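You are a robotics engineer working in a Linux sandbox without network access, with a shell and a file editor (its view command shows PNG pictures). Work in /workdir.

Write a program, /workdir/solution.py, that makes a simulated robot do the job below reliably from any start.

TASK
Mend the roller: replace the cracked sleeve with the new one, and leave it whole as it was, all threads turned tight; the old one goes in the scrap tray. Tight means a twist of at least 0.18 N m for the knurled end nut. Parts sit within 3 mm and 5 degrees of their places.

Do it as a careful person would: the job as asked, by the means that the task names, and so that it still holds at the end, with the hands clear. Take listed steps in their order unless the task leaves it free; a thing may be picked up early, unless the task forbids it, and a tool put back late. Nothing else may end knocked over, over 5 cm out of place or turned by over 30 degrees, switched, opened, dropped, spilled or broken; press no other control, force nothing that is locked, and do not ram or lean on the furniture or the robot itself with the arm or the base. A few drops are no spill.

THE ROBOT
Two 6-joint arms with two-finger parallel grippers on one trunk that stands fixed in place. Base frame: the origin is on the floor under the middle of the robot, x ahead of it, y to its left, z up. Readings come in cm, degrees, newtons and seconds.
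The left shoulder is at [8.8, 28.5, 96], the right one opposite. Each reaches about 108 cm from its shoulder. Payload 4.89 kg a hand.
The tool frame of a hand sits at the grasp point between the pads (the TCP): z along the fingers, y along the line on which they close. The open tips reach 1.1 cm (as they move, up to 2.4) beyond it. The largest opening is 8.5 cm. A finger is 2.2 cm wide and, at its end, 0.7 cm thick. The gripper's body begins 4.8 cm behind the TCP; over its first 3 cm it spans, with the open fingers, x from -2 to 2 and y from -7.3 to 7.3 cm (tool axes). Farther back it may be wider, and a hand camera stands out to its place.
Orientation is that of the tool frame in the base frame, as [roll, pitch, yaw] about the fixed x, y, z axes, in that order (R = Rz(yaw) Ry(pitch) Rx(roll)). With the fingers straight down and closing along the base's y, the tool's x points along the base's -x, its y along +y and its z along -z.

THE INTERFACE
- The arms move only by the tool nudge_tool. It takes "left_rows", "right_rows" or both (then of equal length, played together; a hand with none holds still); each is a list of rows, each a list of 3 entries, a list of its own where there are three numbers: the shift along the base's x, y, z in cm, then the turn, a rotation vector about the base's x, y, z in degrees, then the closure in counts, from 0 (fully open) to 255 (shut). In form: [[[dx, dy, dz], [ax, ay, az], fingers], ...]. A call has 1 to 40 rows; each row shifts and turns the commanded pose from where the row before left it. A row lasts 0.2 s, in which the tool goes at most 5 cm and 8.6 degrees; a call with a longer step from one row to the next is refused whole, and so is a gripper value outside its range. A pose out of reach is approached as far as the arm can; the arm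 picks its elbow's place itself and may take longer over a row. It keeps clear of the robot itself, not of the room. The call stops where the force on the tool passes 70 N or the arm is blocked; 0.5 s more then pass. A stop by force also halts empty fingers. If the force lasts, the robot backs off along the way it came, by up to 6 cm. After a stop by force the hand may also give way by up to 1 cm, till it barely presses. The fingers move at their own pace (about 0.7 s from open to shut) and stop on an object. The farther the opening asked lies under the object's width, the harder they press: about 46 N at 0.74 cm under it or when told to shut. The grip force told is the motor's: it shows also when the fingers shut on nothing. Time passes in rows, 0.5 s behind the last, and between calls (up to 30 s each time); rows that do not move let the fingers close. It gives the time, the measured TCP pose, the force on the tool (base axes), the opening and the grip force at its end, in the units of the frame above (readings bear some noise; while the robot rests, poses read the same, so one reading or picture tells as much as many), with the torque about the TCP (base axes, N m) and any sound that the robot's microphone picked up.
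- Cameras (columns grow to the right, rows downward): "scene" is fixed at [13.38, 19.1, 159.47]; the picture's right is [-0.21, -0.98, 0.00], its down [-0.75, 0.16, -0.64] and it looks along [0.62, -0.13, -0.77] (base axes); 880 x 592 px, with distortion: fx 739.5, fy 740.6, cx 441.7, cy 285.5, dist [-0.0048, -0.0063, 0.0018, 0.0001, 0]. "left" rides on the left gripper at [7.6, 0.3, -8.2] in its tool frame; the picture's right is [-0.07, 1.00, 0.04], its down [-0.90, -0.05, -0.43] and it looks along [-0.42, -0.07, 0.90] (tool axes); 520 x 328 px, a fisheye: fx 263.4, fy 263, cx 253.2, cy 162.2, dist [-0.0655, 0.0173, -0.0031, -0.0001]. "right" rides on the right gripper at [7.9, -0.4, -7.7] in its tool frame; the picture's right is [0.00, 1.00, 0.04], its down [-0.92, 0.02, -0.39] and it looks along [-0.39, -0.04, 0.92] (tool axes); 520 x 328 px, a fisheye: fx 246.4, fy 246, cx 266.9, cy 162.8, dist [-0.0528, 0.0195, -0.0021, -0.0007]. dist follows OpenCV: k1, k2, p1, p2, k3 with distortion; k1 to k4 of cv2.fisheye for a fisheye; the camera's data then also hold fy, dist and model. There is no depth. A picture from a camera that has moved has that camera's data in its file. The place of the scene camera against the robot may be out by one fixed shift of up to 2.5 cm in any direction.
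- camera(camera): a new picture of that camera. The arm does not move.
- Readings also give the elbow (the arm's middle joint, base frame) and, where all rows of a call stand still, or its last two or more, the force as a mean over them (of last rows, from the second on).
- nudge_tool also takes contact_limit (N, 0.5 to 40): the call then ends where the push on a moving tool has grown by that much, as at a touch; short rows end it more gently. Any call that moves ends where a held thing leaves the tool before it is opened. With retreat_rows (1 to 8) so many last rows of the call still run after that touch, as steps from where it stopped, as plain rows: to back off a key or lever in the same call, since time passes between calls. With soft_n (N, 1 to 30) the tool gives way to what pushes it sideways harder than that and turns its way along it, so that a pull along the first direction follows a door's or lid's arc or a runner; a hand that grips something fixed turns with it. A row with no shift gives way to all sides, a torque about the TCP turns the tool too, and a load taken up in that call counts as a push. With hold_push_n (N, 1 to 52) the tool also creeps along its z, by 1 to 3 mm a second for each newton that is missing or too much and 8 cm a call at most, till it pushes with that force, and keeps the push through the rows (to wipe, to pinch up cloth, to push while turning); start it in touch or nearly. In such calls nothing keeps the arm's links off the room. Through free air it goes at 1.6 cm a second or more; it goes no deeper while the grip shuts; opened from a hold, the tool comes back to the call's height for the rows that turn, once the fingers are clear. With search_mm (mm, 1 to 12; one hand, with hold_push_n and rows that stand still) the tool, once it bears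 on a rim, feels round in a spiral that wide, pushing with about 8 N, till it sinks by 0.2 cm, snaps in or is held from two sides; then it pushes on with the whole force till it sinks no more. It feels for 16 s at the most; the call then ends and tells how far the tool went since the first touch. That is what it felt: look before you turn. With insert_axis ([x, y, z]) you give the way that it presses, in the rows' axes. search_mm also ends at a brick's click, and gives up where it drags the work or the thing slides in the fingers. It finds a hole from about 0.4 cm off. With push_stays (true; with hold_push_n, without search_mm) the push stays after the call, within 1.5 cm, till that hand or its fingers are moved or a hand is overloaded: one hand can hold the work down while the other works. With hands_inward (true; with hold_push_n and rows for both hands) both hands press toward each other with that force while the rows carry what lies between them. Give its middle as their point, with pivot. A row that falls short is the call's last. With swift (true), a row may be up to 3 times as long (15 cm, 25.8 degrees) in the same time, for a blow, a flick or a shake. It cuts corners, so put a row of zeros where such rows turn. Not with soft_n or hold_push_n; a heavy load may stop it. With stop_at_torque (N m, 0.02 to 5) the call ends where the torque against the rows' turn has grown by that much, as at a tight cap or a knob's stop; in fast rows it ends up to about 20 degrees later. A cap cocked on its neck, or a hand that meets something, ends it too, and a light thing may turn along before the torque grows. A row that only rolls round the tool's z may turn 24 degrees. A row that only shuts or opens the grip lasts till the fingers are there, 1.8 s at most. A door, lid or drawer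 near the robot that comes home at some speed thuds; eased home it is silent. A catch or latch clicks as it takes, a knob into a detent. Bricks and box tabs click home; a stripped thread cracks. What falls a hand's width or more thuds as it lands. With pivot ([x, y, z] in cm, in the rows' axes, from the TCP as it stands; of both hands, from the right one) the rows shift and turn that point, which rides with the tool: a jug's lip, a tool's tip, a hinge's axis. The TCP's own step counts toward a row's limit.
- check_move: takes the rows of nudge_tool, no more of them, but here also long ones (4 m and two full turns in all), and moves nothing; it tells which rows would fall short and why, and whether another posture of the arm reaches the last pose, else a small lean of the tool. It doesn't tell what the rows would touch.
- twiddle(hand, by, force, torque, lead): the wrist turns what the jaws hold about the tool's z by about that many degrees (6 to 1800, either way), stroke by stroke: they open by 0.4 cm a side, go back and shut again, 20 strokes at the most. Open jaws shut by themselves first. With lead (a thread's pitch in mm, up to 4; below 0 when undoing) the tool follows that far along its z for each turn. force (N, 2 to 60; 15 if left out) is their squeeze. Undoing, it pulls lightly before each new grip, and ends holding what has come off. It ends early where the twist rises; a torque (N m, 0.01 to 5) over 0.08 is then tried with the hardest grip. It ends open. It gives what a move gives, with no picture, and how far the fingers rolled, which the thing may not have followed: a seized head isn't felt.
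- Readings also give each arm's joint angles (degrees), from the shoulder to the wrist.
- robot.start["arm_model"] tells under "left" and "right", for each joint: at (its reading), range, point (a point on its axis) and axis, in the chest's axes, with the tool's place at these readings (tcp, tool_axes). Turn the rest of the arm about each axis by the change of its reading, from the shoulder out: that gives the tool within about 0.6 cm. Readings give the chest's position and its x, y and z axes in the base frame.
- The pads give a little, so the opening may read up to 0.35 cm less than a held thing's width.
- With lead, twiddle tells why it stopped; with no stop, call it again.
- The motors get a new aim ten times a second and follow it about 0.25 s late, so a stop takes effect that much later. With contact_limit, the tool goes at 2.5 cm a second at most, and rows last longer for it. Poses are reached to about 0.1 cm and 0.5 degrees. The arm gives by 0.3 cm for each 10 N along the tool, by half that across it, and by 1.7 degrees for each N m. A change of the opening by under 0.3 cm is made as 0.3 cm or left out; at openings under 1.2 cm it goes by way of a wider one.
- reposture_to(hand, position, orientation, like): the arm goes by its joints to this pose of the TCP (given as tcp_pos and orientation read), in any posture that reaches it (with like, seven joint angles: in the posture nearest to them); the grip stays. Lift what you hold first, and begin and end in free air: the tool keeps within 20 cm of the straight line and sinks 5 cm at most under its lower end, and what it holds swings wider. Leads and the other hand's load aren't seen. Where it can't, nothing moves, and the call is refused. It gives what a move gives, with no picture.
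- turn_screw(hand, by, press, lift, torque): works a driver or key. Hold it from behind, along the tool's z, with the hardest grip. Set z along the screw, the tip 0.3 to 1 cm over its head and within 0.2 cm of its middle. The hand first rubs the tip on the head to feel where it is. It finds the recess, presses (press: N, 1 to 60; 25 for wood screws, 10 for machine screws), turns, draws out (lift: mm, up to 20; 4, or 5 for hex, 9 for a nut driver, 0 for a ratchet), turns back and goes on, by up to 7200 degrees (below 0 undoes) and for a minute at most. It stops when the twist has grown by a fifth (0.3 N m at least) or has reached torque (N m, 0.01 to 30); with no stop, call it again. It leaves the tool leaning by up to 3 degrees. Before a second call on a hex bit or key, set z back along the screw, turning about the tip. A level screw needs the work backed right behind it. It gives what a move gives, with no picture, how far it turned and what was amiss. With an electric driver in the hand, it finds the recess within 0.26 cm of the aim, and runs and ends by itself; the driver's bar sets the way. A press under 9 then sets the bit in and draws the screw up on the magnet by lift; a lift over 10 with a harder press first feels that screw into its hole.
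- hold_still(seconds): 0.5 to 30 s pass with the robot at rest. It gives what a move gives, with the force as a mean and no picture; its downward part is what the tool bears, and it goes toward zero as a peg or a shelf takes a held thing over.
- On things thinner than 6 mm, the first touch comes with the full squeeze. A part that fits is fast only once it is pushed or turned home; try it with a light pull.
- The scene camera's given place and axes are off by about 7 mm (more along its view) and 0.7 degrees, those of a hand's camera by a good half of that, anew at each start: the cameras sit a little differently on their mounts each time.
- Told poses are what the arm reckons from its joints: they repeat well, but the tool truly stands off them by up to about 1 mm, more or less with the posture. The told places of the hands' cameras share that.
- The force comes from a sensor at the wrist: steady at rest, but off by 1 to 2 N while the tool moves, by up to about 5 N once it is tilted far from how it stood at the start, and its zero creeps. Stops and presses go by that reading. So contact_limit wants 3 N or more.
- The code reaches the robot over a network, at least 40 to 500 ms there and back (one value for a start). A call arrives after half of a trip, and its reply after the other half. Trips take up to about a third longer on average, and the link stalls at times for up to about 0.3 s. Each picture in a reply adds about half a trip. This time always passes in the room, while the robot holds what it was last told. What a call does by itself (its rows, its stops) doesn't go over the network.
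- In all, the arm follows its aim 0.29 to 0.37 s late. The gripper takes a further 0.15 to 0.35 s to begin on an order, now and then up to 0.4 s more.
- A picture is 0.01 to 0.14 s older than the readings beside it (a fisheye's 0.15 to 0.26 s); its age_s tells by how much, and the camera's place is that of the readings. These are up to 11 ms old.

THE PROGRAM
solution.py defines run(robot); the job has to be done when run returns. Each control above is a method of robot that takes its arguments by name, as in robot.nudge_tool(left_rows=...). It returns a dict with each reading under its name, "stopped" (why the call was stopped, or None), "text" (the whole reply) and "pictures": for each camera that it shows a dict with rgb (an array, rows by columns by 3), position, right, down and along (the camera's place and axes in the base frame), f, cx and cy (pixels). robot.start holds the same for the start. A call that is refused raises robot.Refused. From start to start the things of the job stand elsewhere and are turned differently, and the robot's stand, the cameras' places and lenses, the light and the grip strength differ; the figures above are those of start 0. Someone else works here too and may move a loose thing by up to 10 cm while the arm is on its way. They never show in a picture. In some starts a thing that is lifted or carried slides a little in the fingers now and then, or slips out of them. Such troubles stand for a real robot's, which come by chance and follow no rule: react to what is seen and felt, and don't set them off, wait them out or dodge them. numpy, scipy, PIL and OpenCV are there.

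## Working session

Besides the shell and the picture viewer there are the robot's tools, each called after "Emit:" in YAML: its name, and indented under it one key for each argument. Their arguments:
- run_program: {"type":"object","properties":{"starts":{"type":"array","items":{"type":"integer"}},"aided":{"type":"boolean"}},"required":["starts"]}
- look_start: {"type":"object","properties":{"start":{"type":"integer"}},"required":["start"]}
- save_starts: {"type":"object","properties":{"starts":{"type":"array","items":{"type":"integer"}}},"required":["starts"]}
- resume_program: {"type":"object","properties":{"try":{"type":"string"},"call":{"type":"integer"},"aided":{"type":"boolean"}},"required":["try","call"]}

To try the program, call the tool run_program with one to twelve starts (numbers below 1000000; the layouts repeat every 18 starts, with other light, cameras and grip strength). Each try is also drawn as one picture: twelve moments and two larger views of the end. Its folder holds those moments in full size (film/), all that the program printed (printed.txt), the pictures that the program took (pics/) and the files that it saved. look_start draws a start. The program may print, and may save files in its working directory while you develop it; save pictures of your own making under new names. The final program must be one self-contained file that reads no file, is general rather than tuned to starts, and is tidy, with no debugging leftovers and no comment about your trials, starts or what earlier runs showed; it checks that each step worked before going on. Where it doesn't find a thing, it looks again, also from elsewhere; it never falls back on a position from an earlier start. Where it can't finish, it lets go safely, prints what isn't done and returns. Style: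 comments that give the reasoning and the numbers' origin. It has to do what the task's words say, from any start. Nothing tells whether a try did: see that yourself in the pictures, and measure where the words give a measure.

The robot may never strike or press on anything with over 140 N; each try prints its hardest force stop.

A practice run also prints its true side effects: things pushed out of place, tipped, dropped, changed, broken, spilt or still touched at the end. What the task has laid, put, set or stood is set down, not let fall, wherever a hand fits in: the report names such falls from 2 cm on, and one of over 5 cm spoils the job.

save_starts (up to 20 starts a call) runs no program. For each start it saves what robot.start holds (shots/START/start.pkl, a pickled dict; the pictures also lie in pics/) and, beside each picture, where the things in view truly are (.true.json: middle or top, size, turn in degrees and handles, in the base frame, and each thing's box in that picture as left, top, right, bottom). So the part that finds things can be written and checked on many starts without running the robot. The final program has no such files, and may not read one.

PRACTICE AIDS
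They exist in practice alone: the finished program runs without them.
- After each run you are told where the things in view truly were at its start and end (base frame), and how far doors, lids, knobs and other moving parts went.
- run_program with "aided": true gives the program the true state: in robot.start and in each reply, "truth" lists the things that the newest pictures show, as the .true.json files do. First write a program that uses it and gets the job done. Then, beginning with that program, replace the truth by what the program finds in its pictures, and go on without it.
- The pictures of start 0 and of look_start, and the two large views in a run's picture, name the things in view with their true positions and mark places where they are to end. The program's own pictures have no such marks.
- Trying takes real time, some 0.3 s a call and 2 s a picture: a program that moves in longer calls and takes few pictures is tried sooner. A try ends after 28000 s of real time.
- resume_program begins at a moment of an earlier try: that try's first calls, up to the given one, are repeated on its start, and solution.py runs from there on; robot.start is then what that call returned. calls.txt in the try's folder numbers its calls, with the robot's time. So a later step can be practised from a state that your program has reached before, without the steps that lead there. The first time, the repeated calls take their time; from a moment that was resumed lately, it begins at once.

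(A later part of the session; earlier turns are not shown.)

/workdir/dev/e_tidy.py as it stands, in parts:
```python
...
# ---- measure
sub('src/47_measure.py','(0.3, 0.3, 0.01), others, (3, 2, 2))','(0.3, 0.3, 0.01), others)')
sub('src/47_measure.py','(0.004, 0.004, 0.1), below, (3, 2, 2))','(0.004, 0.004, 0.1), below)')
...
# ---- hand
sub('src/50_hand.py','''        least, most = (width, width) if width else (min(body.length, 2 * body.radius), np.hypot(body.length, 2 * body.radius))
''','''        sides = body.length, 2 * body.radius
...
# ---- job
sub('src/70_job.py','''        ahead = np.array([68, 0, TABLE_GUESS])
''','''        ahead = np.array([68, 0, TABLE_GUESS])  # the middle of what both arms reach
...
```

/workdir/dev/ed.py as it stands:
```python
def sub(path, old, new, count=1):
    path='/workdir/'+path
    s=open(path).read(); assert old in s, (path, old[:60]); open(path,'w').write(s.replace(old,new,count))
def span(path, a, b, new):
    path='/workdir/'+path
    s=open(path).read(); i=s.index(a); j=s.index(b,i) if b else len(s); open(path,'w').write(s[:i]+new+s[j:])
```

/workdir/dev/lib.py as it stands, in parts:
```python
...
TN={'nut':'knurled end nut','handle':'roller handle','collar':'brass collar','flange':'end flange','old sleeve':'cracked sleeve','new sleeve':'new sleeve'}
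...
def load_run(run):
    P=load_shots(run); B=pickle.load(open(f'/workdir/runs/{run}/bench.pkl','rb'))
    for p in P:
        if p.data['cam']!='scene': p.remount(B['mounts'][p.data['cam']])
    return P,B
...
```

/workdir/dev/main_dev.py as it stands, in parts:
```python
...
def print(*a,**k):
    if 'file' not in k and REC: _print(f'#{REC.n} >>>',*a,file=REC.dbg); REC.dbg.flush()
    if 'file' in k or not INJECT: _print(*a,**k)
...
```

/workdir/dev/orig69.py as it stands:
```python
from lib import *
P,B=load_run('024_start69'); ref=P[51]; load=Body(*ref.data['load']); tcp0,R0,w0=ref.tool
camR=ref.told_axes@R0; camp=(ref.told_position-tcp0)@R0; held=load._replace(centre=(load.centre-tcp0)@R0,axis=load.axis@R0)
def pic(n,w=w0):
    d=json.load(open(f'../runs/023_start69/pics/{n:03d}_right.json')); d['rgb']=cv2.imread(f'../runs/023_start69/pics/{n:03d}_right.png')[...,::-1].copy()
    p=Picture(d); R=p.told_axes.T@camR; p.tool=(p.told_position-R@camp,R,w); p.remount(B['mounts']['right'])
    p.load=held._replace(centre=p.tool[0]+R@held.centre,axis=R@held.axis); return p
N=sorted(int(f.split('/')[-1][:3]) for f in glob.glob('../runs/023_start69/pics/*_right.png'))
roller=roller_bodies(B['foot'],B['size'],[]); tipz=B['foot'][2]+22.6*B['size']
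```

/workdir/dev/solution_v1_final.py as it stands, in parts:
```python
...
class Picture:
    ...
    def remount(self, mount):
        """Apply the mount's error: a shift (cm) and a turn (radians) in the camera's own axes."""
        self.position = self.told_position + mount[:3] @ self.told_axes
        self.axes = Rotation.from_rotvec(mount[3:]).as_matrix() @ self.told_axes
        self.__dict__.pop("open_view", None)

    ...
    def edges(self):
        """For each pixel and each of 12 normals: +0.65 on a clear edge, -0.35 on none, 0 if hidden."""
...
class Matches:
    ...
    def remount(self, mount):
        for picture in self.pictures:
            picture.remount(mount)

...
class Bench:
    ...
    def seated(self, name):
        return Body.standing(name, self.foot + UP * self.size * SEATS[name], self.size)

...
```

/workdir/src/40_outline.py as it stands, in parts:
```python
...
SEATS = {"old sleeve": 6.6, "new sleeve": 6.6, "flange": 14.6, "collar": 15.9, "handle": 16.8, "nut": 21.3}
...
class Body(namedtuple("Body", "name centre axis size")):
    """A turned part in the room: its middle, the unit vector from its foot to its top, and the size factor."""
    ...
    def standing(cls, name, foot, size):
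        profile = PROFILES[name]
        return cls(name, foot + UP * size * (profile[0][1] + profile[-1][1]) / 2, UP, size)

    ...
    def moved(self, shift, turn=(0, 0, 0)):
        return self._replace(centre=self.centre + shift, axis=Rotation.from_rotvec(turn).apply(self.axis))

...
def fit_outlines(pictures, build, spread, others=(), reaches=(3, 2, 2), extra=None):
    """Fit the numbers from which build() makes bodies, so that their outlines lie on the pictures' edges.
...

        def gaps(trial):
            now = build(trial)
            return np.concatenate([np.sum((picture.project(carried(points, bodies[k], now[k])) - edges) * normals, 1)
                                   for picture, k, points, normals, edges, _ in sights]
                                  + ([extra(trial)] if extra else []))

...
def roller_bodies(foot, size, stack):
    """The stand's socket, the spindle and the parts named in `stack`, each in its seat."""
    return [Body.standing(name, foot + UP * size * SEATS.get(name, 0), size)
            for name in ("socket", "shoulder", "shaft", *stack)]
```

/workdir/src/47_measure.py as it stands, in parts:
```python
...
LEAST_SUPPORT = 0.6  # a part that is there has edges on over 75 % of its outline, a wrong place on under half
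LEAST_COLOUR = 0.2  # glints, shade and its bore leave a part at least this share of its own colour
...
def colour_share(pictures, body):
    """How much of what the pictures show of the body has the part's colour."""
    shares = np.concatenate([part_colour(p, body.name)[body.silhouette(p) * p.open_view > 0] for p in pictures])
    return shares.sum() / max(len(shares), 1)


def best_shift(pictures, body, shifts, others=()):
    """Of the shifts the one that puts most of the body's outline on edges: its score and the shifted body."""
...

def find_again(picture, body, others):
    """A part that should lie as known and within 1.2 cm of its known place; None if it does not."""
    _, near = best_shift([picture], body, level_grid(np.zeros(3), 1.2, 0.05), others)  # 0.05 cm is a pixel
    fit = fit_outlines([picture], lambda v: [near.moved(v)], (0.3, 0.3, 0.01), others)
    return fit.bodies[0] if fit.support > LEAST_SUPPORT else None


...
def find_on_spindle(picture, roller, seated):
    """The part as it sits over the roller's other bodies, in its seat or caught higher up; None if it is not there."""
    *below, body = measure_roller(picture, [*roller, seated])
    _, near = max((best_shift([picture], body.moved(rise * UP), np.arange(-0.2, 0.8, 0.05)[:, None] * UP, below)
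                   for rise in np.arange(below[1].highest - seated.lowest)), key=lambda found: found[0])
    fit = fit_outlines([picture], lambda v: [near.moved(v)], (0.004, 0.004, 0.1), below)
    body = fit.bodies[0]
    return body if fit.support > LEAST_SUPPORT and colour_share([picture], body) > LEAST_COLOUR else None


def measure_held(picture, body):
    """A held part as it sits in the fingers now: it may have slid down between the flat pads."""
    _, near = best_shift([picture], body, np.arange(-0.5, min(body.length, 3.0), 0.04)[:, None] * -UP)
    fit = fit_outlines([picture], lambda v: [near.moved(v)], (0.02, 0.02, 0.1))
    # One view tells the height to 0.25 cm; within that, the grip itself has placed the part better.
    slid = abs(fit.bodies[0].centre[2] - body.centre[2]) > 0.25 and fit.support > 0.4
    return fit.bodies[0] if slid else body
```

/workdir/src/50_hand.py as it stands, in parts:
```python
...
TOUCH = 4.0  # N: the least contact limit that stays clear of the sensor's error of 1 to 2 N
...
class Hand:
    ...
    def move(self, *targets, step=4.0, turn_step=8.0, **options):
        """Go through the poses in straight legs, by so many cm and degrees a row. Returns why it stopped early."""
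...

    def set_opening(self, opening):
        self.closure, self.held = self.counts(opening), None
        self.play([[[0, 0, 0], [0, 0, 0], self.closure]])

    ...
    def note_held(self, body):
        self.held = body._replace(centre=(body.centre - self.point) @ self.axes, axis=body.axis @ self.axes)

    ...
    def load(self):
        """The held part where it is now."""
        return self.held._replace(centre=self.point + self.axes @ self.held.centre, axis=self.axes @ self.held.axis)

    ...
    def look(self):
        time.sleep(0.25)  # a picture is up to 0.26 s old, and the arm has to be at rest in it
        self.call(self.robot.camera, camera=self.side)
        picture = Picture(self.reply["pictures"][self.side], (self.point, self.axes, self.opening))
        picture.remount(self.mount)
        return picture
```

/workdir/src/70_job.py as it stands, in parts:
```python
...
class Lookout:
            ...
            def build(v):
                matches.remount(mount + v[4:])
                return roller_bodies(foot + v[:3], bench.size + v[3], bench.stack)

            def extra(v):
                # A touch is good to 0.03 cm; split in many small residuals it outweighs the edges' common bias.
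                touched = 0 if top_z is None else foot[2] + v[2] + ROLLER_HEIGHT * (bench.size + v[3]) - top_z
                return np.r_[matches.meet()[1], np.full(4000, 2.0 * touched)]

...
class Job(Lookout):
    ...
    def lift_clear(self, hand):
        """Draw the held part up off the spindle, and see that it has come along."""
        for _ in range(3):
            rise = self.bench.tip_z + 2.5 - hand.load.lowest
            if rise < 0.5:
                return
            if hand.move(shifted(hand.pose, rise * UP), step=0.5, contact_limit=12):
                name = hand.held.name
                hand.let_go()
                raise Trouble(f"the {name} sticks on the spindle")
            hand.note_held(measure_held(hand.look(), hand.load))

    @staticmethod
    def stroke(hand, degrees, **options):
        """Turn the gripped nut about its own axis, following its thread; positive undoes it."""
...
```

View /workdir/pics/z.png

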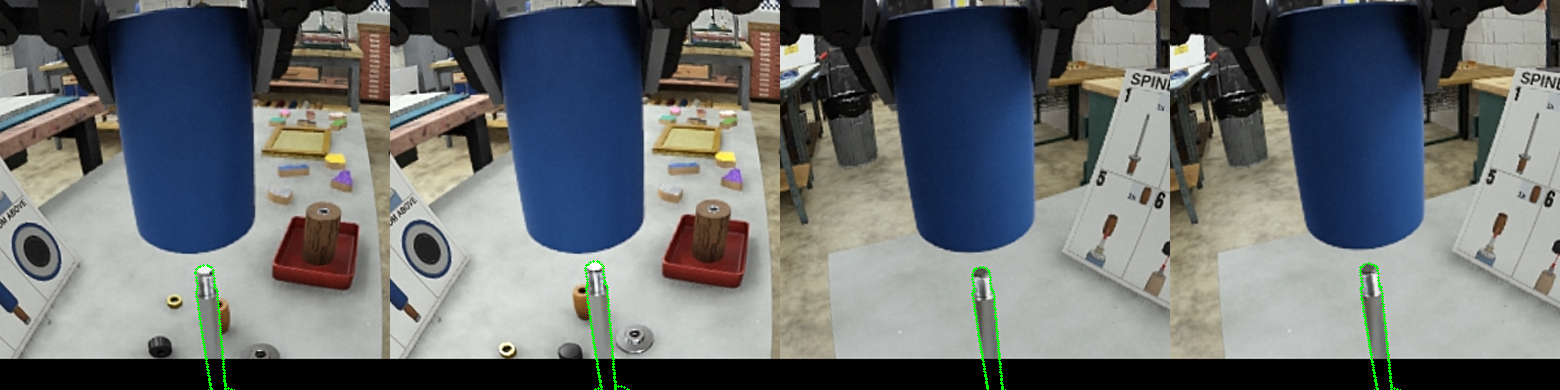

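```bash
cd /workdir/dev && cat > t38.py <<'EOF'
import glob,re,collections,sys
C=collections.Counter()
for r in sorted(glob.glob(sys.argv[1])):
    try: L=open(r+'/log.txt').read().split('\n'); D=open(r+'/dbg.txt').read().split('\n')
    except: continue
    held=[(int(l.split()[0][1:]),l.split(' held ')[1][:3]) for l in D if ' held ' in l]
    seq=collections.defaultdict(list)
    for a,b in zip(L,L[1:]):
        if "'contact_limit': 8.0" in a and "'contact_limit': 4.0" in b and re.search(r'-2\.8 *\]',b):
            z=lambda l:eval(re.search(r'\} (\[[^]]*\])',l)[1])[2]
            n=int(b.split()[0]); name=[h for k,h in held if k<n][-1]; seq[name].append(round(z(a)-z(b)-.5,1))
    for k,v in seq.items():
        C[k,len(v)>1]+=1
        if len(v)>1: print(r[8:],k,v)
print(C)
EOF
python3 t38.py '../runs/0[12]*' | tail -32
cat > ../solution.py <<'EOF'
import numpy as np
def run(robot):
    g=int(round(255*(1-(0.93*5*1.028-0.42)/8.5)))
    def show(tag,r): print(tag,r['right_tcp_pos'],r['right_ft_force'],r['right_ft_torque'],r['right_gripper_width'],(r['stopped'] or '')[:150])
    def truth():
        for t in robot.camera(camera='right')['truth']:
            if 'new' in t['name'] or 'spindle' in t['name']: print('  ',t['name'],t['centre'],t['tilt'],t['foot_top_z'])
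    def go(d,n,**k):
        r=robot.nudge_tool(right_rows=[[(np.array(d)/n).tolist(),[0,0,0],g]]*n,**k); show(str(d)+str(k),r); return r
    show('start',robot.start); truth()
    for f in (4,4,4,4):
        r=go([0,0,-.6],4,contact_limit=f)
        if not r['stopped']: break
    truth()
EOF
```

```text
014_start0 new [2.3, 2.3]
016_start1 new [1.4, 2.3]
016_start12 han [-0.1, 0.0, 2.3]
016_start12 nut [-0.1, -0.0, -0.1, 0.4]
017_start11 new [1.4, 0.1, 0.0, 0.1, 0.2, 1.8, 2.4]
017_start4 nut [0.0, -0.0, 0.1, 0.0, 0.5]
017_start6 nut [0.2, 0.3, 0.3]
020_start40 nut [0.0, 0.0, 0.1, 0.6]
020_start41 nut [0.2, 0.1, -0.0, 0.1, 0.4]
022_start55 nut [0.0, 0.0, 0.6]
Counter({('fla', False): 63, ('new', False): 60, ('col', False): 59, ('han', False): 57, ('nut', False): 51, ('nut', True): 6, ('new', True): 3, ('han', True): 1})
```

Emit:
resume_program:
  try: "023_start69"
  call: 144
  aided: true

```text
start 69: the program ran to its end; ended at 345 s after 6 calls; force stops 0; side effects: rl sleeve is still touched; picture: runs/026_start69/film.png
truly, at the start (base frame, cm): new sleeve middle [58.3, 20.7, 76.1], turned 32.0 degrees; end flange middle [63.0, -3.4, 87.7], turned -90.0 degrees; brass collar middle [63.0, -3.4, 88.9], turned -90.0 degrees; roller handle middle [63.0, -3.4, 91.6], turned -90.0 degrees; knurled end nut middle [63.0, -3.4, 94.8], turned -90.0 degrees; cracked sleeve middle [63.0, -3.4, 82.9], turned -90.0 degrees; scrap top [58.4, -34.2, 72.4], turned -93.0 degrees
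truly, at the end (base frame, cm): new sleeve middle [63.1, -3.2, 97.8], turned -72.0 degrees; end flange middle [64.8, -16.0, 72.7], turned -171.0 degrees; brass collar middle [78.1, -8.7, 72.5], turned -169.0 degrees; roller handle middle [72.0, -18.4, 74.3], turned -175.0 degrees; knurled end nut middle [70.9, -11.1, 72.9], turned 67.0 degrees; cracked sleeve middle [58.5, -34.5, 76.5], turned -176.0 degrees; scrap top [58.4, -34.2, 72.4], turned -93.0 degrees; roller spindle middle [63.1, -3.3, 84.0], turned -90.0 degrees; leaflet middle [98.8, 0.9, 85.5], turned -76.0 degrees; scrap tray middle [58.4, -34.2, 73.5], turned -93.0 degrees
start [62.95, -2.74, 100.87] [1.9, -1.3, -0.7] [-0.02, 0.22, -0.15] 4.84 stopped in row 13 (right hand): the force on the tool changed by as much as was asked; the commanded pose now lies on the row's line, as far along as 
   new sleeve [63.2, -3.2, 97.9] 1 [93.7, 102.0]
   roller spindle [63.0, -3.4, 84.0] 0 [72.6, 95.3]
[0, 0, -0.6]{'contact_limit': 4} [62.95, -2.66, 100.88] [2.1, -1.5, -0.5] [-0.01, 0.24, -0.15] 4.84 stopped in row 3 (right hand): the force on the tool changed by as much as was asked; the commanded pose now lies on the row's line, as far along as t
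[0, 0, -0.6]{'contact_limit': 4} [62.95, -2.68, 100.87] [2.0, -1.8, -0.5] [-0.01, 0.22, -0.17] 4.84 stopped in row 4 (right hand): the force on the tool changed by as much as was asked; the commanded pose now lies on the row's line, as far along as t
[0, 0, -0.6]{'contact_limit': 4} [62.94, -2.7, 100.86] [1.9, -1.3, -0.6] [-0.08, 0.21, -0.16] 4.84 stopped in row 4 (right hand): the force on the tool changed by as much as was asked; the commanded pose now lies on the row's line, as far along as t
[0, 0, -0.6]{'contact_limit': 4} [62.93, -2.72, 100.77] [2.0, -1.7, -3.0] [0.03, 0.19, -0.15] 4.84 stopped in row 3 (right hand): the force on the tool changed by as much as was asked; the commanded pose now lies on the row's line, as far along as t
   new sleeve [63.1, -3.2, 97.8] 1 [93.7, 102.0]
   roller spindle [63.1, -3.3, 84.0] 1 [72.6, 95.3]
```

```bash
cd /workdir && python3 - <<'EOF'
s=open('solution.py').read()
s=s[:s.index("    for f in (4")]+'''    r=go([0,0,0],3,hold_push_n=6,search_mm=4,insert_axis=[0,0,-1]); print(r['clock']-robot.start['clock'],r['right_orientation'],robot.start['right_orientation']); print(r['text'][:420])
    truth()
    go([0,0,0],2); go([0,0,-1],5,contact_limit=8)
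'''
open('solution.py','w').write(s)
EOF
```

```text
(no output)
```

Emit:
resume_program:
  try: "023_start69"
  call: 144
  aided: true

```text
start 69: the program ran to its end; ended at 353 s after 5 calls; force stops 0; side effects: rl sleeve is still touched; picture: runs/027_start69/film.png
truly, at the start (base frame, cm): new sleeve middle [58.3, 20.7, 76.1], turned 32.0 degrees; end flange middle [63.0, -3.4, 87.7], turned -90.0 degrees; brass collar middle [63.0, -3.4, 88.9], turned -90.0 degrees; roller handle middle [63.0, -3.4, 91.6], turned -90.0 degrees; knurled end nut middle [63.0, -3.4, 94.8], turned -90.0 degrees; cracked sleeve middle [63.0, -3.4, 82.9], turned -90.0 degrees; scrap top [58.4, -34.2, 72.4], turned -93.0 degrees
truly, at the end (base frame, cm): new sleeve middle [63.1, -3.3, 89.0], turned -72.0 degrees; end flange middle [64.8, -16.0, 72.7], turned -171.0 degrees; brass collar middle [78.1, -8.7, 72.5], turned -169.0 degrees; roller handle middle [72.0, -18.4, 74.3], turned -175.0 degrees; knurled end nut middle [70.9, -11.1, 72.9], turned 67.0 degrees; cracked sleeve middle [58.5, -34.5, 76.5], turned -176.0 degrees; scrap top [58.4, -34.2, 72.4], turned -93.0 degrees; roller spindle middle [63.1, -3.3, 84.0], turned -90.0 degrees; leaflet middle [98.8, 0.9, 85.5], turned -76.0 degrees; scrap tray middle [58.4, -34.2, 73.5], turned -93.0 degrees
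start [62.95, -2.74, 100.87] [1.9, -1.3, -0.7] [-0.02, 0.22, -0.15] 4.84 stopped in row 13 (right hand): the force on the tool changed by as much as was asked; the commanded pose now lies on the row's line, as far along as 
   new sleeve [63.2, -3.2, 97.9] 1 [93.7, 102.0]
   roller spindle [63.0, -3.4, 84.0] 0 [72.6, 95.3]
[0, 0, 0]{'hold_push_n': 6, 'search_mm': 4, 'insert_axis': [0, 0, -1]} [62.94, -2.87, 93.02] [1.9, -2.1, -2.8] [0.07, 0.19, -0.12] 5.0 
10.199999999999989 [-179.2, 44.4, 113.2] [-179.8, 45.1, 113.2]
clock: 350.2
left_tcp_pos: [38.02, 41.99, 119.99]
left_orientation: [-180.0, 0.0, -180.0]
left_ft_force: [-0.2, 0.1, 0.6]
left_mean force: [-0.19, 0.0, 0.54]
left_ft_torque: [0.02, -0.04, -0.01]
left_gripper_width: 8.51
left_grasp_force: 0.1
left_joint angles: [-24.7, -26.3, 0.0, 101.4, 75.1, 90.0, -24.8]
left_elbow: [-10.8, 33.48, 134.12]
right_tcp_pos: [62.94, -2.87, 93.02]
right_orientation: [-179.2, 44.4, 113.2]

   new sleeve [63.1, -3.3, 90.0] 0 [85.9, 94.2]
   roller spindle [63.0, -3.3, 84.0] 0 [72.6, 95.3]
[0, 0, 0]{} [62.94, -2.87, 93.03] [1.8, -1.9, -2.7] [0.09, 0.18, -0.11] 5.0 
[0, 0, -1]{'contact_limit': 8} [62.95, -2.83, 92.0] [2.6, -1.5, -3.1] [-0.02, 0.26, -0.21] 5.0
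```

```bash
cd /workdir/dev && cp -r ../src src_v1 && python3 - <<'EOF'
from ed import *
sub('src/50_hand.py','''    def set_opening(self, opening):''','''    def feel_in(self):
        """Press the held part lightly on a rim and move it round until it sinks; it then slides on by up to 8 cm."""
        # The spindle follows sideways by the 2 mm of its play, so the spiral has to be wider than that.
        self.move(hold_push_n=1.5 * TOUCH, search_mm=4, insert_axis=[0, 0, -1])
        self.pose = self.pose._replace(point=self.point)

    def set_opening(self, opening):''')
sub('src/70_job.py','''                hand.note_held(measure_held(hand.look(), hand.load))
            if hand.load.lowest < tip[2] - depth:''','''                hand.note_held(measure_held(hand.look(), hand.load))
            if 0.7 < tip[2] - hand.load.lowest < depth:  # over the tip, but caught on the shoulder
                hand.feel_in()
            if hand.load.lowest < tip[2] - depth:''')
sub('src/47_measure.py','''def find_again(''','''def best_height(picture, body, low, high, others=()):
    """The body, raised by between low and high, where most of its outline lies on edges."""
    # Near the camera the outline changes its shape as it moves, so it is drawn anew every 0.4 cm.
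    shifts = np.linspace(-0.2, 0.2, 11)[:, None] * UP
    found = [best_shift([picture], body.moved(rise * UP), shifts, others) for rise in np.arange(low, high, 0.4)]
    return max(found, key=lambda scored: scored[0])[1]


def find_again(''')
span('src/47_measure.py','    _, near = max((best_shift([picture], body.moved(rise * UP), np.arange','    fit = fit_outlines([picture], lambda v: [near.moved(v)], (0.004','''    near = best_height(picture, body, 0, below[1].highest - seated.lowest + 0.4, below)
''')
sub('src/47_measure.py','''    _, near = best_shift([picture], body, np.arange(-0.5, min(body.length, 3.0), 0.04)[:, None] * -UP)
''','''    near = best_height(picture, body, -min(body.length, 4.0), 0.6)  # after 4 cm even the sleeve has left them
''')
s=open('../src/40_outline.py').read().replace('def gaps(trial)','def gaps(numbers)').replace('build(trial)','build(numbers)').replace('extra(trial)','extra(numbers)'); open('../src/40_outline.py','w').write(s)
EOF
cat > t39.py <<'EOF'
from orig69 import *
import sys
for n in (174,275,280,282,286,288,292,315,414,420):
    p=pic(n); print(n,(measure_held(p,p.load).centre-p.load.centre),end='; ')
print()
def work(run):
    P,B=load_run(run.split('/')[-1]); out=[]; c=0
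    for k,p in enumerate(P):
        for tag,name,old in p.data.get('notes',[]):
            if tag not in('held','on_spindle'): continue
            p.remount(p.data['mount']); old=old and Body(*old); c+=1
            t=p.data['truth'].get(TN[name]) if TN[name] in p.data['fresh'] else None
            if tag=='held': l=Body(*p.data['load']); new=measure_held(p,l)
            else: l=Body.standing(name,B['foot']+UP*B['size']*SEATS[name],B['size']); new=find_on_spindle(p,roller_bodies(B['foot'],B['size'],[s for s in p.data['stack'] if s!=name]),l)
            z=lambda b: None if b is None else round(float(b.centre[2]-l.centre[2]),2); tz=t and round(t['centre'][2]-l.centre[2],2)
            if (old is None)!=(new is None) or (new and abs(z(new)-z(old))>.15) or (t and new and abs(z(new)-tz)>.35): out.append(f'{run[8:]} s{k} {tag} {name} old {z(old)} new {z(new)} true {tz}')
    return c,out
from multiprocessing import Pool
R=Pool(2).map(work,[r for r in sorted(glob.glob('../runs/01[789]*')+glob.glob('../runs/02[024]*')) if glob.glob(r+'/bench.pkl')],1)
print(sum(r[0] for r in R),*[x for r in R for x in r[1]],sep='\n')
EOF
time python3 t39.py
```

```text
174 [0. 0. 0.]; 275 [ 0.05  0.   -2.04]; 280 [-0.02  0.04 -2.  ]; 282 [-0.02  0.04 -2.  ]; 286 [-0.01  0.04 -2.01]; 288 [-0.01  0.04 -2.01]; 292 [ 0.03  0.03 -2.01]; 315 [0. 0. 0.]; 414 [0. 0. 0.]; 420 [0. 0. 0.]; 
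1743
017_start16 s45 on_spindle flange old -0.15 new 0.03 true -0.05
019_start0 s156 held nut old 0.3 new 0.47 true -0.02
019_start10 s103 held nut old -0.32 new -0.3 true 0.14
019_start14 s51 on_spindle flange old -0.16 new 0.02 true 0.03
019_start14 s74 held handle old -0.27 new 0.0 true 0.04
019_start7 s129 held handle old 0.0 new -1.1 true -1.22
019_start7 s130 held handle old 0.0 new -1.07 true -1.15
020_start37 s45 on_spindle flange old -0.0 new None true None
020_start41 s44 held old sleeve old 0.5 new 0.0 true None
020_start47 s21 on_spindle collar old -0.01 new 0.14 true None
022_start51 s45 on_spindle flange old 0.02 new -0.21 true None
022_start54 s49 on_spindle collar old -0.07 new 0.2 true None
real	1m51.603s
user	3m30.435s
sys	0m6.676s
```

```bash
cd /workdir/dev && grep "s45 " ../runs/020_start37/dbg.txt; cat ../runs/01[789]*/dbg.txt ../runs/02*/dbg.txt | grep on_spindle | python3 -c "
import sys,collections,numpy as np
D=collections.defaultdict(list)
for l in sys.stdin:
    D[l.split('on_spindle ')[1][:3],'NONE' in l].append([float(x) for x in l.split()[-3:]])
for k,v in sorted(D.items()):
    v=np.array(v); print(k,len(v),'support',np.percentile(v[:,0],[0,10,50,100]).round(2),'colour',np.percentile(v[:,1],[0,10,50,100]).round(2),'dz',np.sort(v[:,2])[[0,min(1,len(v)-1),-2 if len(v)>1 else 0,-1]])
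"; grep -H "on_spindle.*NONE" ../runs/01[789]*/dbg.txt ../runs/02*/dbg.txt | cut -c9-150
```

```text
#169 t402 s45 on_spindle flange at [71.98  5.   87.52] ax [ 0. -0.  1.] 0.60 0.93 -0.00
('col', False) 108 support [0.62 0.72 0.81 0.96] colour [0.27 0.41 0.52 0.63] dz [-0.18 -0.17  0.18  0.19]
('col', True) 18 support [0.4  0.42 0.52 0.68] colour [0. 0. 0. 0.] dz [-0.25 -0.21 -0.04  0.19]
('fla', False) 111 support [0.6  0.65 0.71 0.85] colour [0.62 0.85 0.91 0.98] dz [-0.2  -0.19  0.1   0.13]
('fla', True) 9 support [0.2  0.21 0.23 0.59] colour [0.04 0.05 0.05 0.96] dz [-0.08 -0.08 -0.03  0.05]
('han', False) 108 support [0.68 0.73 0.8  0.88] colour [0.69 0.78 0.82 0.87] dz [-0.09 -0.08  0.17  0.24]
('han', True) 2 support [0.24 0.25 0.28 0.31] colour [0.21 0.21 0.22 0.22] dz [-0.26 -0.22 -0.26 -0.22]
('new', False) 56 support [0.84 0.86 0.93 0.96] colour [0.74 0.79 0.86 0.91] dz [-0.03 -0.03  0.08  0.08]
('new', True) 2 support [0.51 0.51 0.51 0.51] colour [0.01 0.01 0.01 0.01] dz [13.91 14.07 13.91 14.07]
('nut', False) 107 support [0.75 0.78 0.85 0.93] colour [0.44 0.76 0.86 0.92] dz [-0.03 -0.02  0.01  0.01]
('nut', True) 16 support [0.07 0.1  0.13 0.18] colour [0.   0.   0.01 0.04] dz [-0.25 -0.22  0.25  1.32]
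('old', False) 58 support [0.83 0.87 0.91 0.98] colour [0.6  0.72 0.83 0.91] dz [-0.02 -0.01  0.12  0.13]
('old', True) 2 support [0.34 0.34 0.36 0.37] colour [0.12 0.12 0.12 0.13] dz [15.72 15.85 15.72 15.85]
017_start14/dbg.txt:#254 t556 s69 on_spindle nut NONE true [63.2, -1.5, 73.5] 0 0.13 0.01 -0.17
017_start14/dbg.txt:#256 t558 s70 on_spindle nut NONE true [63.2, -1.5, 73.5] 0 0.14 0.01 -0.16
018_start13/dbg.txt:#282 t677 s79 on_spindle nut NONE true [82.5, -9.8, 75.0] 90 0.14 0.00 0.13
018_start13/dbg.txt:#284 t679 s80 on_spindle nut NONE true [82.5, -9.8, 75.0] 90 0.15 0.00 0.14
018_start2/dbg.txt:#285 t630 s79 on_spindle nut NONE true [52.9, 25.9, 74.2] 0 0.07 0.04 -0.14
018_start2/dbg.txt:#287 t631 s80 on_spindle nut NONE true [52.9, 25.9, 74.2] 0 0.11 0.03 -0.20
018_start5/dbg.txt:#206 t454 s56 on_spindle collar NONE true [66.8, 6.5, 75.3] 90 0.68 0.00 -0.19
018_start5/dbg.txt:#208 t456 s57 on_spindle collar NONE true [66.8, 6.5, 75.3] 90 0.67 0.00 -0.14
019_start0/dbg.txt:#218 t488 s61 on_spindle flange NONE true [65.4, 3.8, 73.7] 13 0.21 0.05 -0.05
019_start0/dbg.txt:#220 t490 s62 on_spindle flange NONE true [65.4, 3.8, 73.7] 13 0.20 0.05 -0.04
019_start0/dbg.txt:#253 t553 s72 on_spindle flange NONE true [56.3, 8.7, 73.3] 0 0.23 0.04 -0.07
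019_start0/dbg.txt:#255 t554 s73 on_spindle flange NONE true [56.3, 8.7, 73.3] 0 0.22 0.05 -0.03
019_start0/dbg.txt:#447 t969 s134 on_spindle nut NONE true [64.2, 4.9, 73.9] 20 0.13 0.00 -0.07
019_start0/dbg.txt:#449 t971 s135 on_spindle nut NONE true [64.2, 4.9, 73.9] 20 0.15 0.00 0.17
019_start0/dbg.txt:#477 t1024 s145 on_spindle nut NONE true [64.2, 4.9, 73.9] 20 0.11 0.03 -0.12
019_start0/dbg.txt:#479 t1026 s146 on_spindle nut NONE true [64.2, 4.9, 73.9] 20 0.12 0.01 1.32
019_start10/dbg.txt:#199 t463 s58 on_spindle new sleeve NONE true [82.8, 19.2, 76.1] 0 0.51 0.01 13.91
019_start10/dbg.txt:#201 t464 s59 on_spindle new sleeve NONE true [82.8, 19.2, 76.1] 0 0.51 0.01 14.07
019_start14/dbg.txt:#302 t662 s81 on_spindle nut NONE true [63.0, -5.7, 73.8] 17 0.18 0.00 0.19
019_start14/dbg.txt:#304 t663 s82 on_spindle nut NONE true [63.0, -5.7, 73.8] 17 0.18 0.01 0.25
019_start15/dbg.txt:#167 t411 s43 on_spindle flange NONE true [65.7, -9.0, 73.2] 13 0.25 0.06 -0.04
019_start15/dbg.txt:#169 t413 s44 on_spindle flange NONE true [65.7, -9.0, 73.2] 13 0.26 0.06 -0.08
019_start2/dbg.txt:#225 t513 s59 on_spindle collar NONE true [65.5, -1.8, 74.2] 22 0.44 0.00 -0.21
019_start2/dbg.txt:#227 t515 s60 on_spindle collar NONE true [65.5, -1.8, 74.2] 22 0.43 0.00 -0.25
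019_start2/dbg.txt:#259 t580 s70 on_spindle collar NONE true [65.1, -2.0, 74.1] 19 0.50 0.00 -0.17
019_start2/dbg.txt:#261 t582 s71 on_spindle collar NONE true [65.1, -2.0, 74.1] 19 0.60 0.00 -0.14
019_start2/dbg.txt:#289 t640 s81 on_spindle collar NONE true [65.1, -2.0, 74.1] 19 0.48 0.00 -0.17
019_start2/dbg.txt:#291 t642 s82 on_spindle collar NONE true [65.1, -2.0, 74.1] 19 0.45 0.00 -0.20
019_start5/dbg.txt:#181 t422 s49 on_spindle flange NONE true [67.0, 0.3, 75.0] 0 0.25 0.05 -0.04
019_start5/dbg.txt:#183 t424 s50 on_spindle flange NONE true [67.0, 0.3, 75.0] 0 0.21 0.05 -0.08
019_start5/dbg.txt:#321 t695 s92 on_spindle handle NONE true [58.7, 24.0, 75.0] 90 0.31 0.22 -0.26
019_start5/dbg.txt:#323 t697 s93 on_spindle handle NONE true [58.7, 24.0, 75.0] 90 0.24 0.21 -0.22
019_start7/dbg.txt:#143 t327 s38 on_spindle old sleeve NONE true [76.0, -9.3, 75.9] 0 0.37 0.12 15.72
019_start7/dbg.txt:#145 t328 s39 on_spindle old sleeve NONE true [76.0, -9.3, 75.9] 0 0.34 0.13 15.85
019_start7/dbg.txt:#280 t615 s77 on_spindle collar NONE true [66.0, -1.1, 72.9] 25 0.54 0.00 -0.08
019_start7/dbg.txt:#282 t617 s78 on_spindle collar NONE true [66.0, -1.1, 72.9] 25 0.54 0.00 -0.07
019_start7/dbg.txt:#310 t677 s88 on_spindle collar NONE true [66.0, -1.1, 72.9] 25 0.40 0.00 -0.04
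019_start7/dbg.txt:#312 t678 s89 on_spindle collar NONE true [66.0, -1.1, 72.9] 25 0.41 0.00 -0.15
019_start7/dbg.txt:#356 t764 s102 on_spindle collar NONE true [63.1, -16.3, 72.6] 0 0.68 0.00 -0.12
019_start7/dbg.txt:#358 t766 s103 on_spindle collar NONE true [63.1, -16.3, 72.6] 0 0.60 0.00 0.19
019_start7/dbg.txt:#473 t1011 s134 on_spindle nut NONE true [70.0, -1.2, 73.3] 21 0.11 0.01 -0.22
019_start7/dbg.txt:#475 t1013 s135 on_spindle nut NONE true [70.0, -1.2, 73.3] 21 0.10 0.01 -0.25
022_start52/dbg.txt:#100 t260 s25 on_spindle flange NONE 0.59 0.96 0.05
022_start53/dbg.txt:#197 t514 s56 on_spindle collar NONE 0.52 0.00 -0.13
022_start53/dbg.txt:#199 t516 s57 on_spindle collar NONE 0.44 0.00 -0.18
022_start53/dbg.txt:#244 t627 s73 on_spindle collar NONE 0.51 0.00 -0.14
022_start53/dbg.txt:#246 t629 s74 on_spindle collar NONE 0.66 0.00 -0.21
024_start69/dbg.txt:#293 t651 s86 on_spindle nut NONE true [62.4, 27.9, 72.9] 0 0.09 0.03 -0.19
024_start69/dbg.txt:#295 t653 s87 on_spindle nut NONE true [62.4, 27.9, 72.9] 0 0.14 0.02 0.24
```

```bash
cd /workdir/dev && python3 - <<'EOF'
from ed import *
sub('src/47_measure.py','''    return body if fit.support > LEAST_SUPPORT and colour_share([picture], body) > LEAST_COLOUR else None
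''','''    # With only its height open, less of the outline will do: the bright flange shows few edges of its own.
    return body if fit.support > 0.45 and colour_share([picture], body) > LEAST_COLOUR else None
''')
EOF
cat ../runs/01[4-9]*/dbg.txt ../runs/02*/dbg.txt | grep find_again | python3 -c "
import sys,collections,numpy as np
D=collections.defaultdict(list)
for l in sys.stdin:
    D[l.split('find_again ')[1][:3],'NONE' in l].append(float(l.split()[-1]))
for k,v in sorted(D.items()):
    v=np.sort(v); print(k,len(v),v[-8:] if k[1] else v[:8],np.median(v))
"; grep -H "find_again.*NONE" ../runs/01[4-9]*/dbg.txt ../runs/02*/dbg.txt | awk '$NF>0.45' | cut -c9-150
```

```text
('col', False) 152 [0.62 0.64 0.65 0.71 0.72 0.72 0.73 0.74] 0.86
('col', True) 5 [0.   0.01 0.02 0.53 0.55] 0.02
('fla', False) 144 [0.66 0.68 0.68 0.69 0.69 0.7  0.71 0.71] 0.85
('fla', True) 1 [0.58] 0.58
('han', False) 145 [0.8  0.81 0.81 0.81 0.82 0.83 0.84 0.84] 0.92
('han', True) 3 [0.   0.02 0.14] 0.02
('new', False) 85 [0.77 0.88 0.9  0.9  0.92 0.92 0.93 0.94] 0.98
('new', True) 4 [0.08 0.19 0.27 0.31] 0.23
('nut', False) 166 [0.63 0.64 0.65 0.65 0.66 0.7  0.71 0.75] 0.93
('nut', True) 3 [0.   0.01 0.49] 0.01
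('old', False) 67 [0.64 0.7  0.74 0.77 0.79 0.83 0.83 0.84] 0.91
018_start3/dbg.txt:#167 t367 s48 find_again flange NONE true [61.7, 19.6, 74.4] 0 0.58
019_start0/dbg.txt:#472 t1014 s144 find_again nut NONE true [64.2, 4.9, 73.9] 20 0.49
019_start2/dbg.txt:#284 t630 s80 find_again collar NONE true [65.1, -2.0, 74.1] 19 0.53
019_start7/dbg.txt:#305 t669 s87 find_again collar NONE true [66.0, -1.1, 72.9] 25 0.55
```

```bash
cd /workdir && ls -la src dev | head -100 && wc -l src/*.py && cat solution.py | head -50
```

```text
dev:
total 392
drwxr-xr-x 5 agent agent   4096 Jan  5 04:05 .
drwxr-xr-x 9 agent agent   4096 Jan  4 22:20 ..
-rw-r--r-- 1 agent agent   2677 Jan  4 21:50 base.py
-rw-r--r-- 1 agent agent    113 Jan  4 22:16 build.sh
drwxr-xr-x 2 agent agent   4096 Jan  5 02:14 cache
-rw-r--r-- 1 agent agent   1626 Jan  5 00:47 cache.py
-rw-r--r-- 1 agent agent    870 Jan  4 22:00 cam.py
-rw-r--r-- 1 agent agent    159 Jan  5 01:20 cfg.py
-rw-r--r-- 1 agent agent   1338 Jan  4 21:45 e1.py
-rw-r--r-- 1 agent agent   1534 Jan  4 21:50 e2.py
-rw-r--r-- 1 agent agent   1099 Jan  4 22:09 e3.py
-rw-r--r-- 1 agent agent    772 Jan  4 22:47 e4.py
-rw-r--r-- 1 agent agent    973 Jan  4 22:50 e5.py
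-rw-r--r-- 1 agent agent   2340 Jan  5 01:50 e_fix1.py
-rw-r--r-- 1 agent agent   1140 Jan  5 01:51 e_fix2.py
-rw-r--r-- 1 agent agent    730 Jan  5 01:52 e_fix3.py
-rw-r--r-- 1 agent agent  14063 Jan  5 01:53 e_tidy.py
-rw-r--r-- 1 agent agent    330 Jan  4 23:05 ed.py
-rw-r--r-- 1 agent agent    797 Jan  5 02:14 firsts.py
-rw-r--r-- 1 agent agent   2168 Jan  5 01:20 inject.py
-rw-r--r-- 1 agent agent   3061 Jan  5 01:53 lib.py
-rw-r--r-- 1 agent agent   3144 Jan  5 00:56 main_dev.py
-rw-r--r-- 1 agent agent    858 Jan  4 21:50 mont.py
-rw-r--r-- 1 agent agent    771 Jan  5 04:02 orig69.py
-rw-r--r-- 1 agent agent   1728 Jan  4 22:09 rec.py
-rw-r--r-- 1 agent agent    709 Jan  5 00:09 rep.py
-rw-r--r-- 1 agent agent    344 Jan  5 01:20 short.sh
-rw-r--r-- 1 agent agent 107682 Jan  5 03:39 solution_v1_final.py
drwxr-xr-x 2 agent agent   4096 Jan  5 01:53 src_before_tidy
drwxr-xr-x 2 agent agent   4096 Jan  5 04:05 src_v1
-rw-r--r-- 1 agent agent    886 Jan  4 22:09 t1.py
-rw-r--r-- 1 agent agent   1804 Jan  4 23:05 t10.py
-rw-r--r-- 1 agent agent    684 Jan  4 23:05 t11.py
-rw-r--r-- 1 agent agent   1084 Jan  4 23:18 t12.py
-rw-r--r-- 1 agent agent    663 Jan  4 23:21 t13.py
-rw-r--r-- 1 agent agent   1149 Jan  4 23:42 t14.py
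-rw-r--r-- 1 agent agent    721 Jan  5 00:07 t15.py
-rw-r--r-- 1 agent agent   1105 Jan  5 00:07 t16.py
-rw-r--r-- 1 agent agent   2831 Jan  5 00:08 t17.py
-rw-r--r-- 1 agent agent   1172 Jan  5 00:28 t18.py
-rw-r--r-- 1 agent agent   1031 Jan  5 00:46 t19.py
-rw-r--r-- 1 agent agent    529 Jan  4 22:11 t2.py
-rw-r--r-- 1 agent agent    642 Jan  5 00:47 t20.py
-rw-r--r-- 1 agent agent   1716 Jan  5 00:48 t21.py
-rw-r--r-- 1 agent agent   3865 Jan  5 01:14 t22.py
-rw-r--r-- 1 agent agent    734 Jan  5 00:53 t23.py
-rw-r--r-- 1 agent agent    688 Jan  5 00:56 t24.py
-rw-r--r-- 1 agent agent   1197 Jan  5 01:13 t25.py
-rw-r--r-- 1 agent agent    392 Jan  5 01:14 t26.py
-rw-r--r-- 1 agent agent    579 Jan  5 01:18 t27.py
-rw-r--r-- 1 agent agent    228 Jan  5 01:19 t28.py
-rw-r--r-- 1 agent agent   1009 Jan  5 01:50 t29.py
-rw-r--r-- 1 agent agent    950 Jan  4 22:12 t3.py
-rw-r--r-- 1 agent agent    578 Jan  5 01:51 t30.py
-rw-r--r-- 1 agent agent    808 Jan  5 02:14 t31.py
-rw-r--r-- 1 agent agent   2110 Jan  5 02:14 t32.py
-rw-r--r-- 1 agent agent   1792 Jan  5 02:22 t33.py
-rw-r--r-- 1 agent agent    789 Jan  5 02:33 t34.py
-rw-r--r-- 1 agent agent    852 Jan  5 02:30 t35.py
-rw-r--r-- 1 agent agent    699 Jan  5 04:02 t36.py
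-rw-r--r-- 1 agent agent    619 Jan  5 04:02 t37.py
-rw-r--r-- 1 agent agent    740 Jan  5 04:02 t38.py
-rw-r--r-- 1 agent agent   1368 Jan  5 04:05 t39.py
-rw-r--r-- 1 agent agent   1108 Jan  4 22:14 t4.py
-rw-r--r-- 1 agent agent   1282 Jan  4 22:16 t5.py
-rw-r--r-- 1 agent agent    223 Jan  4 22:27 t6.py
-rw-r--r-- 1 agent agent    524 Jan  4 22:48 t7.py
-rw-r--r-- 1 agent agent   3448 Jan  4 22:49 t8.py
-rw-r--r-- 1 agent agent    491 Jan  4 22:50 t9.py

src:
total 140
drwxr-xr-x 2 agent agent  4096 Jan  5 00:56 .
drwxr-xr-x 9 agent agent  4096 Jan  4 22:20 ..
-rw-r--r-- 1 agent agent  1484 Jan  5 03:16 00_head.py
-rw-r--r-- 1 agent agent  6949 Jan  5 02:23 10_picture.py
-rw-r--r-- 1 agent agent  6435 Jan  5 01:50 20_arm.py
-rw-r--r-- 1 agent agent  2464 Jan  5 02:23 30_spot.py
-rw-r--r-- 1 agent agent  3886 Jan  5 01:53 35_calib.py
-rw-r--r-- 1 agent agent 12593 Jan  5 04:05 40_outline.py
-rw-r--r-- 1 agent agent  7645 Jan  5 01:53 45_room.py
-rw-r--r-- 1 agent agent  5910 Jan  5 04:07 47_measure.py
-rw-r--r-- 1 agent agent  8398 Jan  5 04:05 50_hand.py
-rw-r--r-- 1 agent agent 20544 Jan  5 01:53 60_bench.py
-rw-r--r-- 1 agent agent 31709 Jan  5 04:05 70_job.py
-rw-r--r-- 1 agent agent   633 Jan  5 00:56 90_run.py
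    37 src/00_head.py
   149 src/10_picture.py
   111 src/20_arm.py
    42 src/30_spot.py
    70 src/35_calib.py
   227 src/40_outline.py
   131 src/45_room.py
   102 src/47_measure.py
   171 src/50_hand.py
   336 src/60_bench.py
   599 src/70_job.py
    13 src/90_run.py
  1988 total
import numpy as np
def run(robot):
    g=int(round(255*(1-(0.93*5*1.028-0.42)/8.5)))
    def show(tag,r): print(tag,r['right_tcp_pos'],r['right_ft_force'],r['right_ft_torque'],r['right_gripper_width'],(r['stopped'] or '')[:150])
    def truth():
        for t in robot.camera(camera='right')['truth']:
            if 'new' in t['name'] or 'spindle' in t['name']: print('  ',t['name'],t['centre'],t['tilt'],t['foot_top_z'])
    def go(d,n,**k):
        r=robot.nudge_tool(right_rows=[[(np.array(d)/n).tolist(),[0,0,0],g]]*n,**k); show(str(d)+str(k),r); return r
    show('start',robot.start); truth()
    r=go([0,0,0],3,hold_push_n=6,search_mm=4,insert_axis=[0,0,-1]); print(r['clock']-robot.start['clock'],r['right_orientation'],robot.start['right_orientation']); print(r['text'][:420])
    truth()
    go([0,0,0],2); go([0,0,-1],5,contact_limit=8)
```

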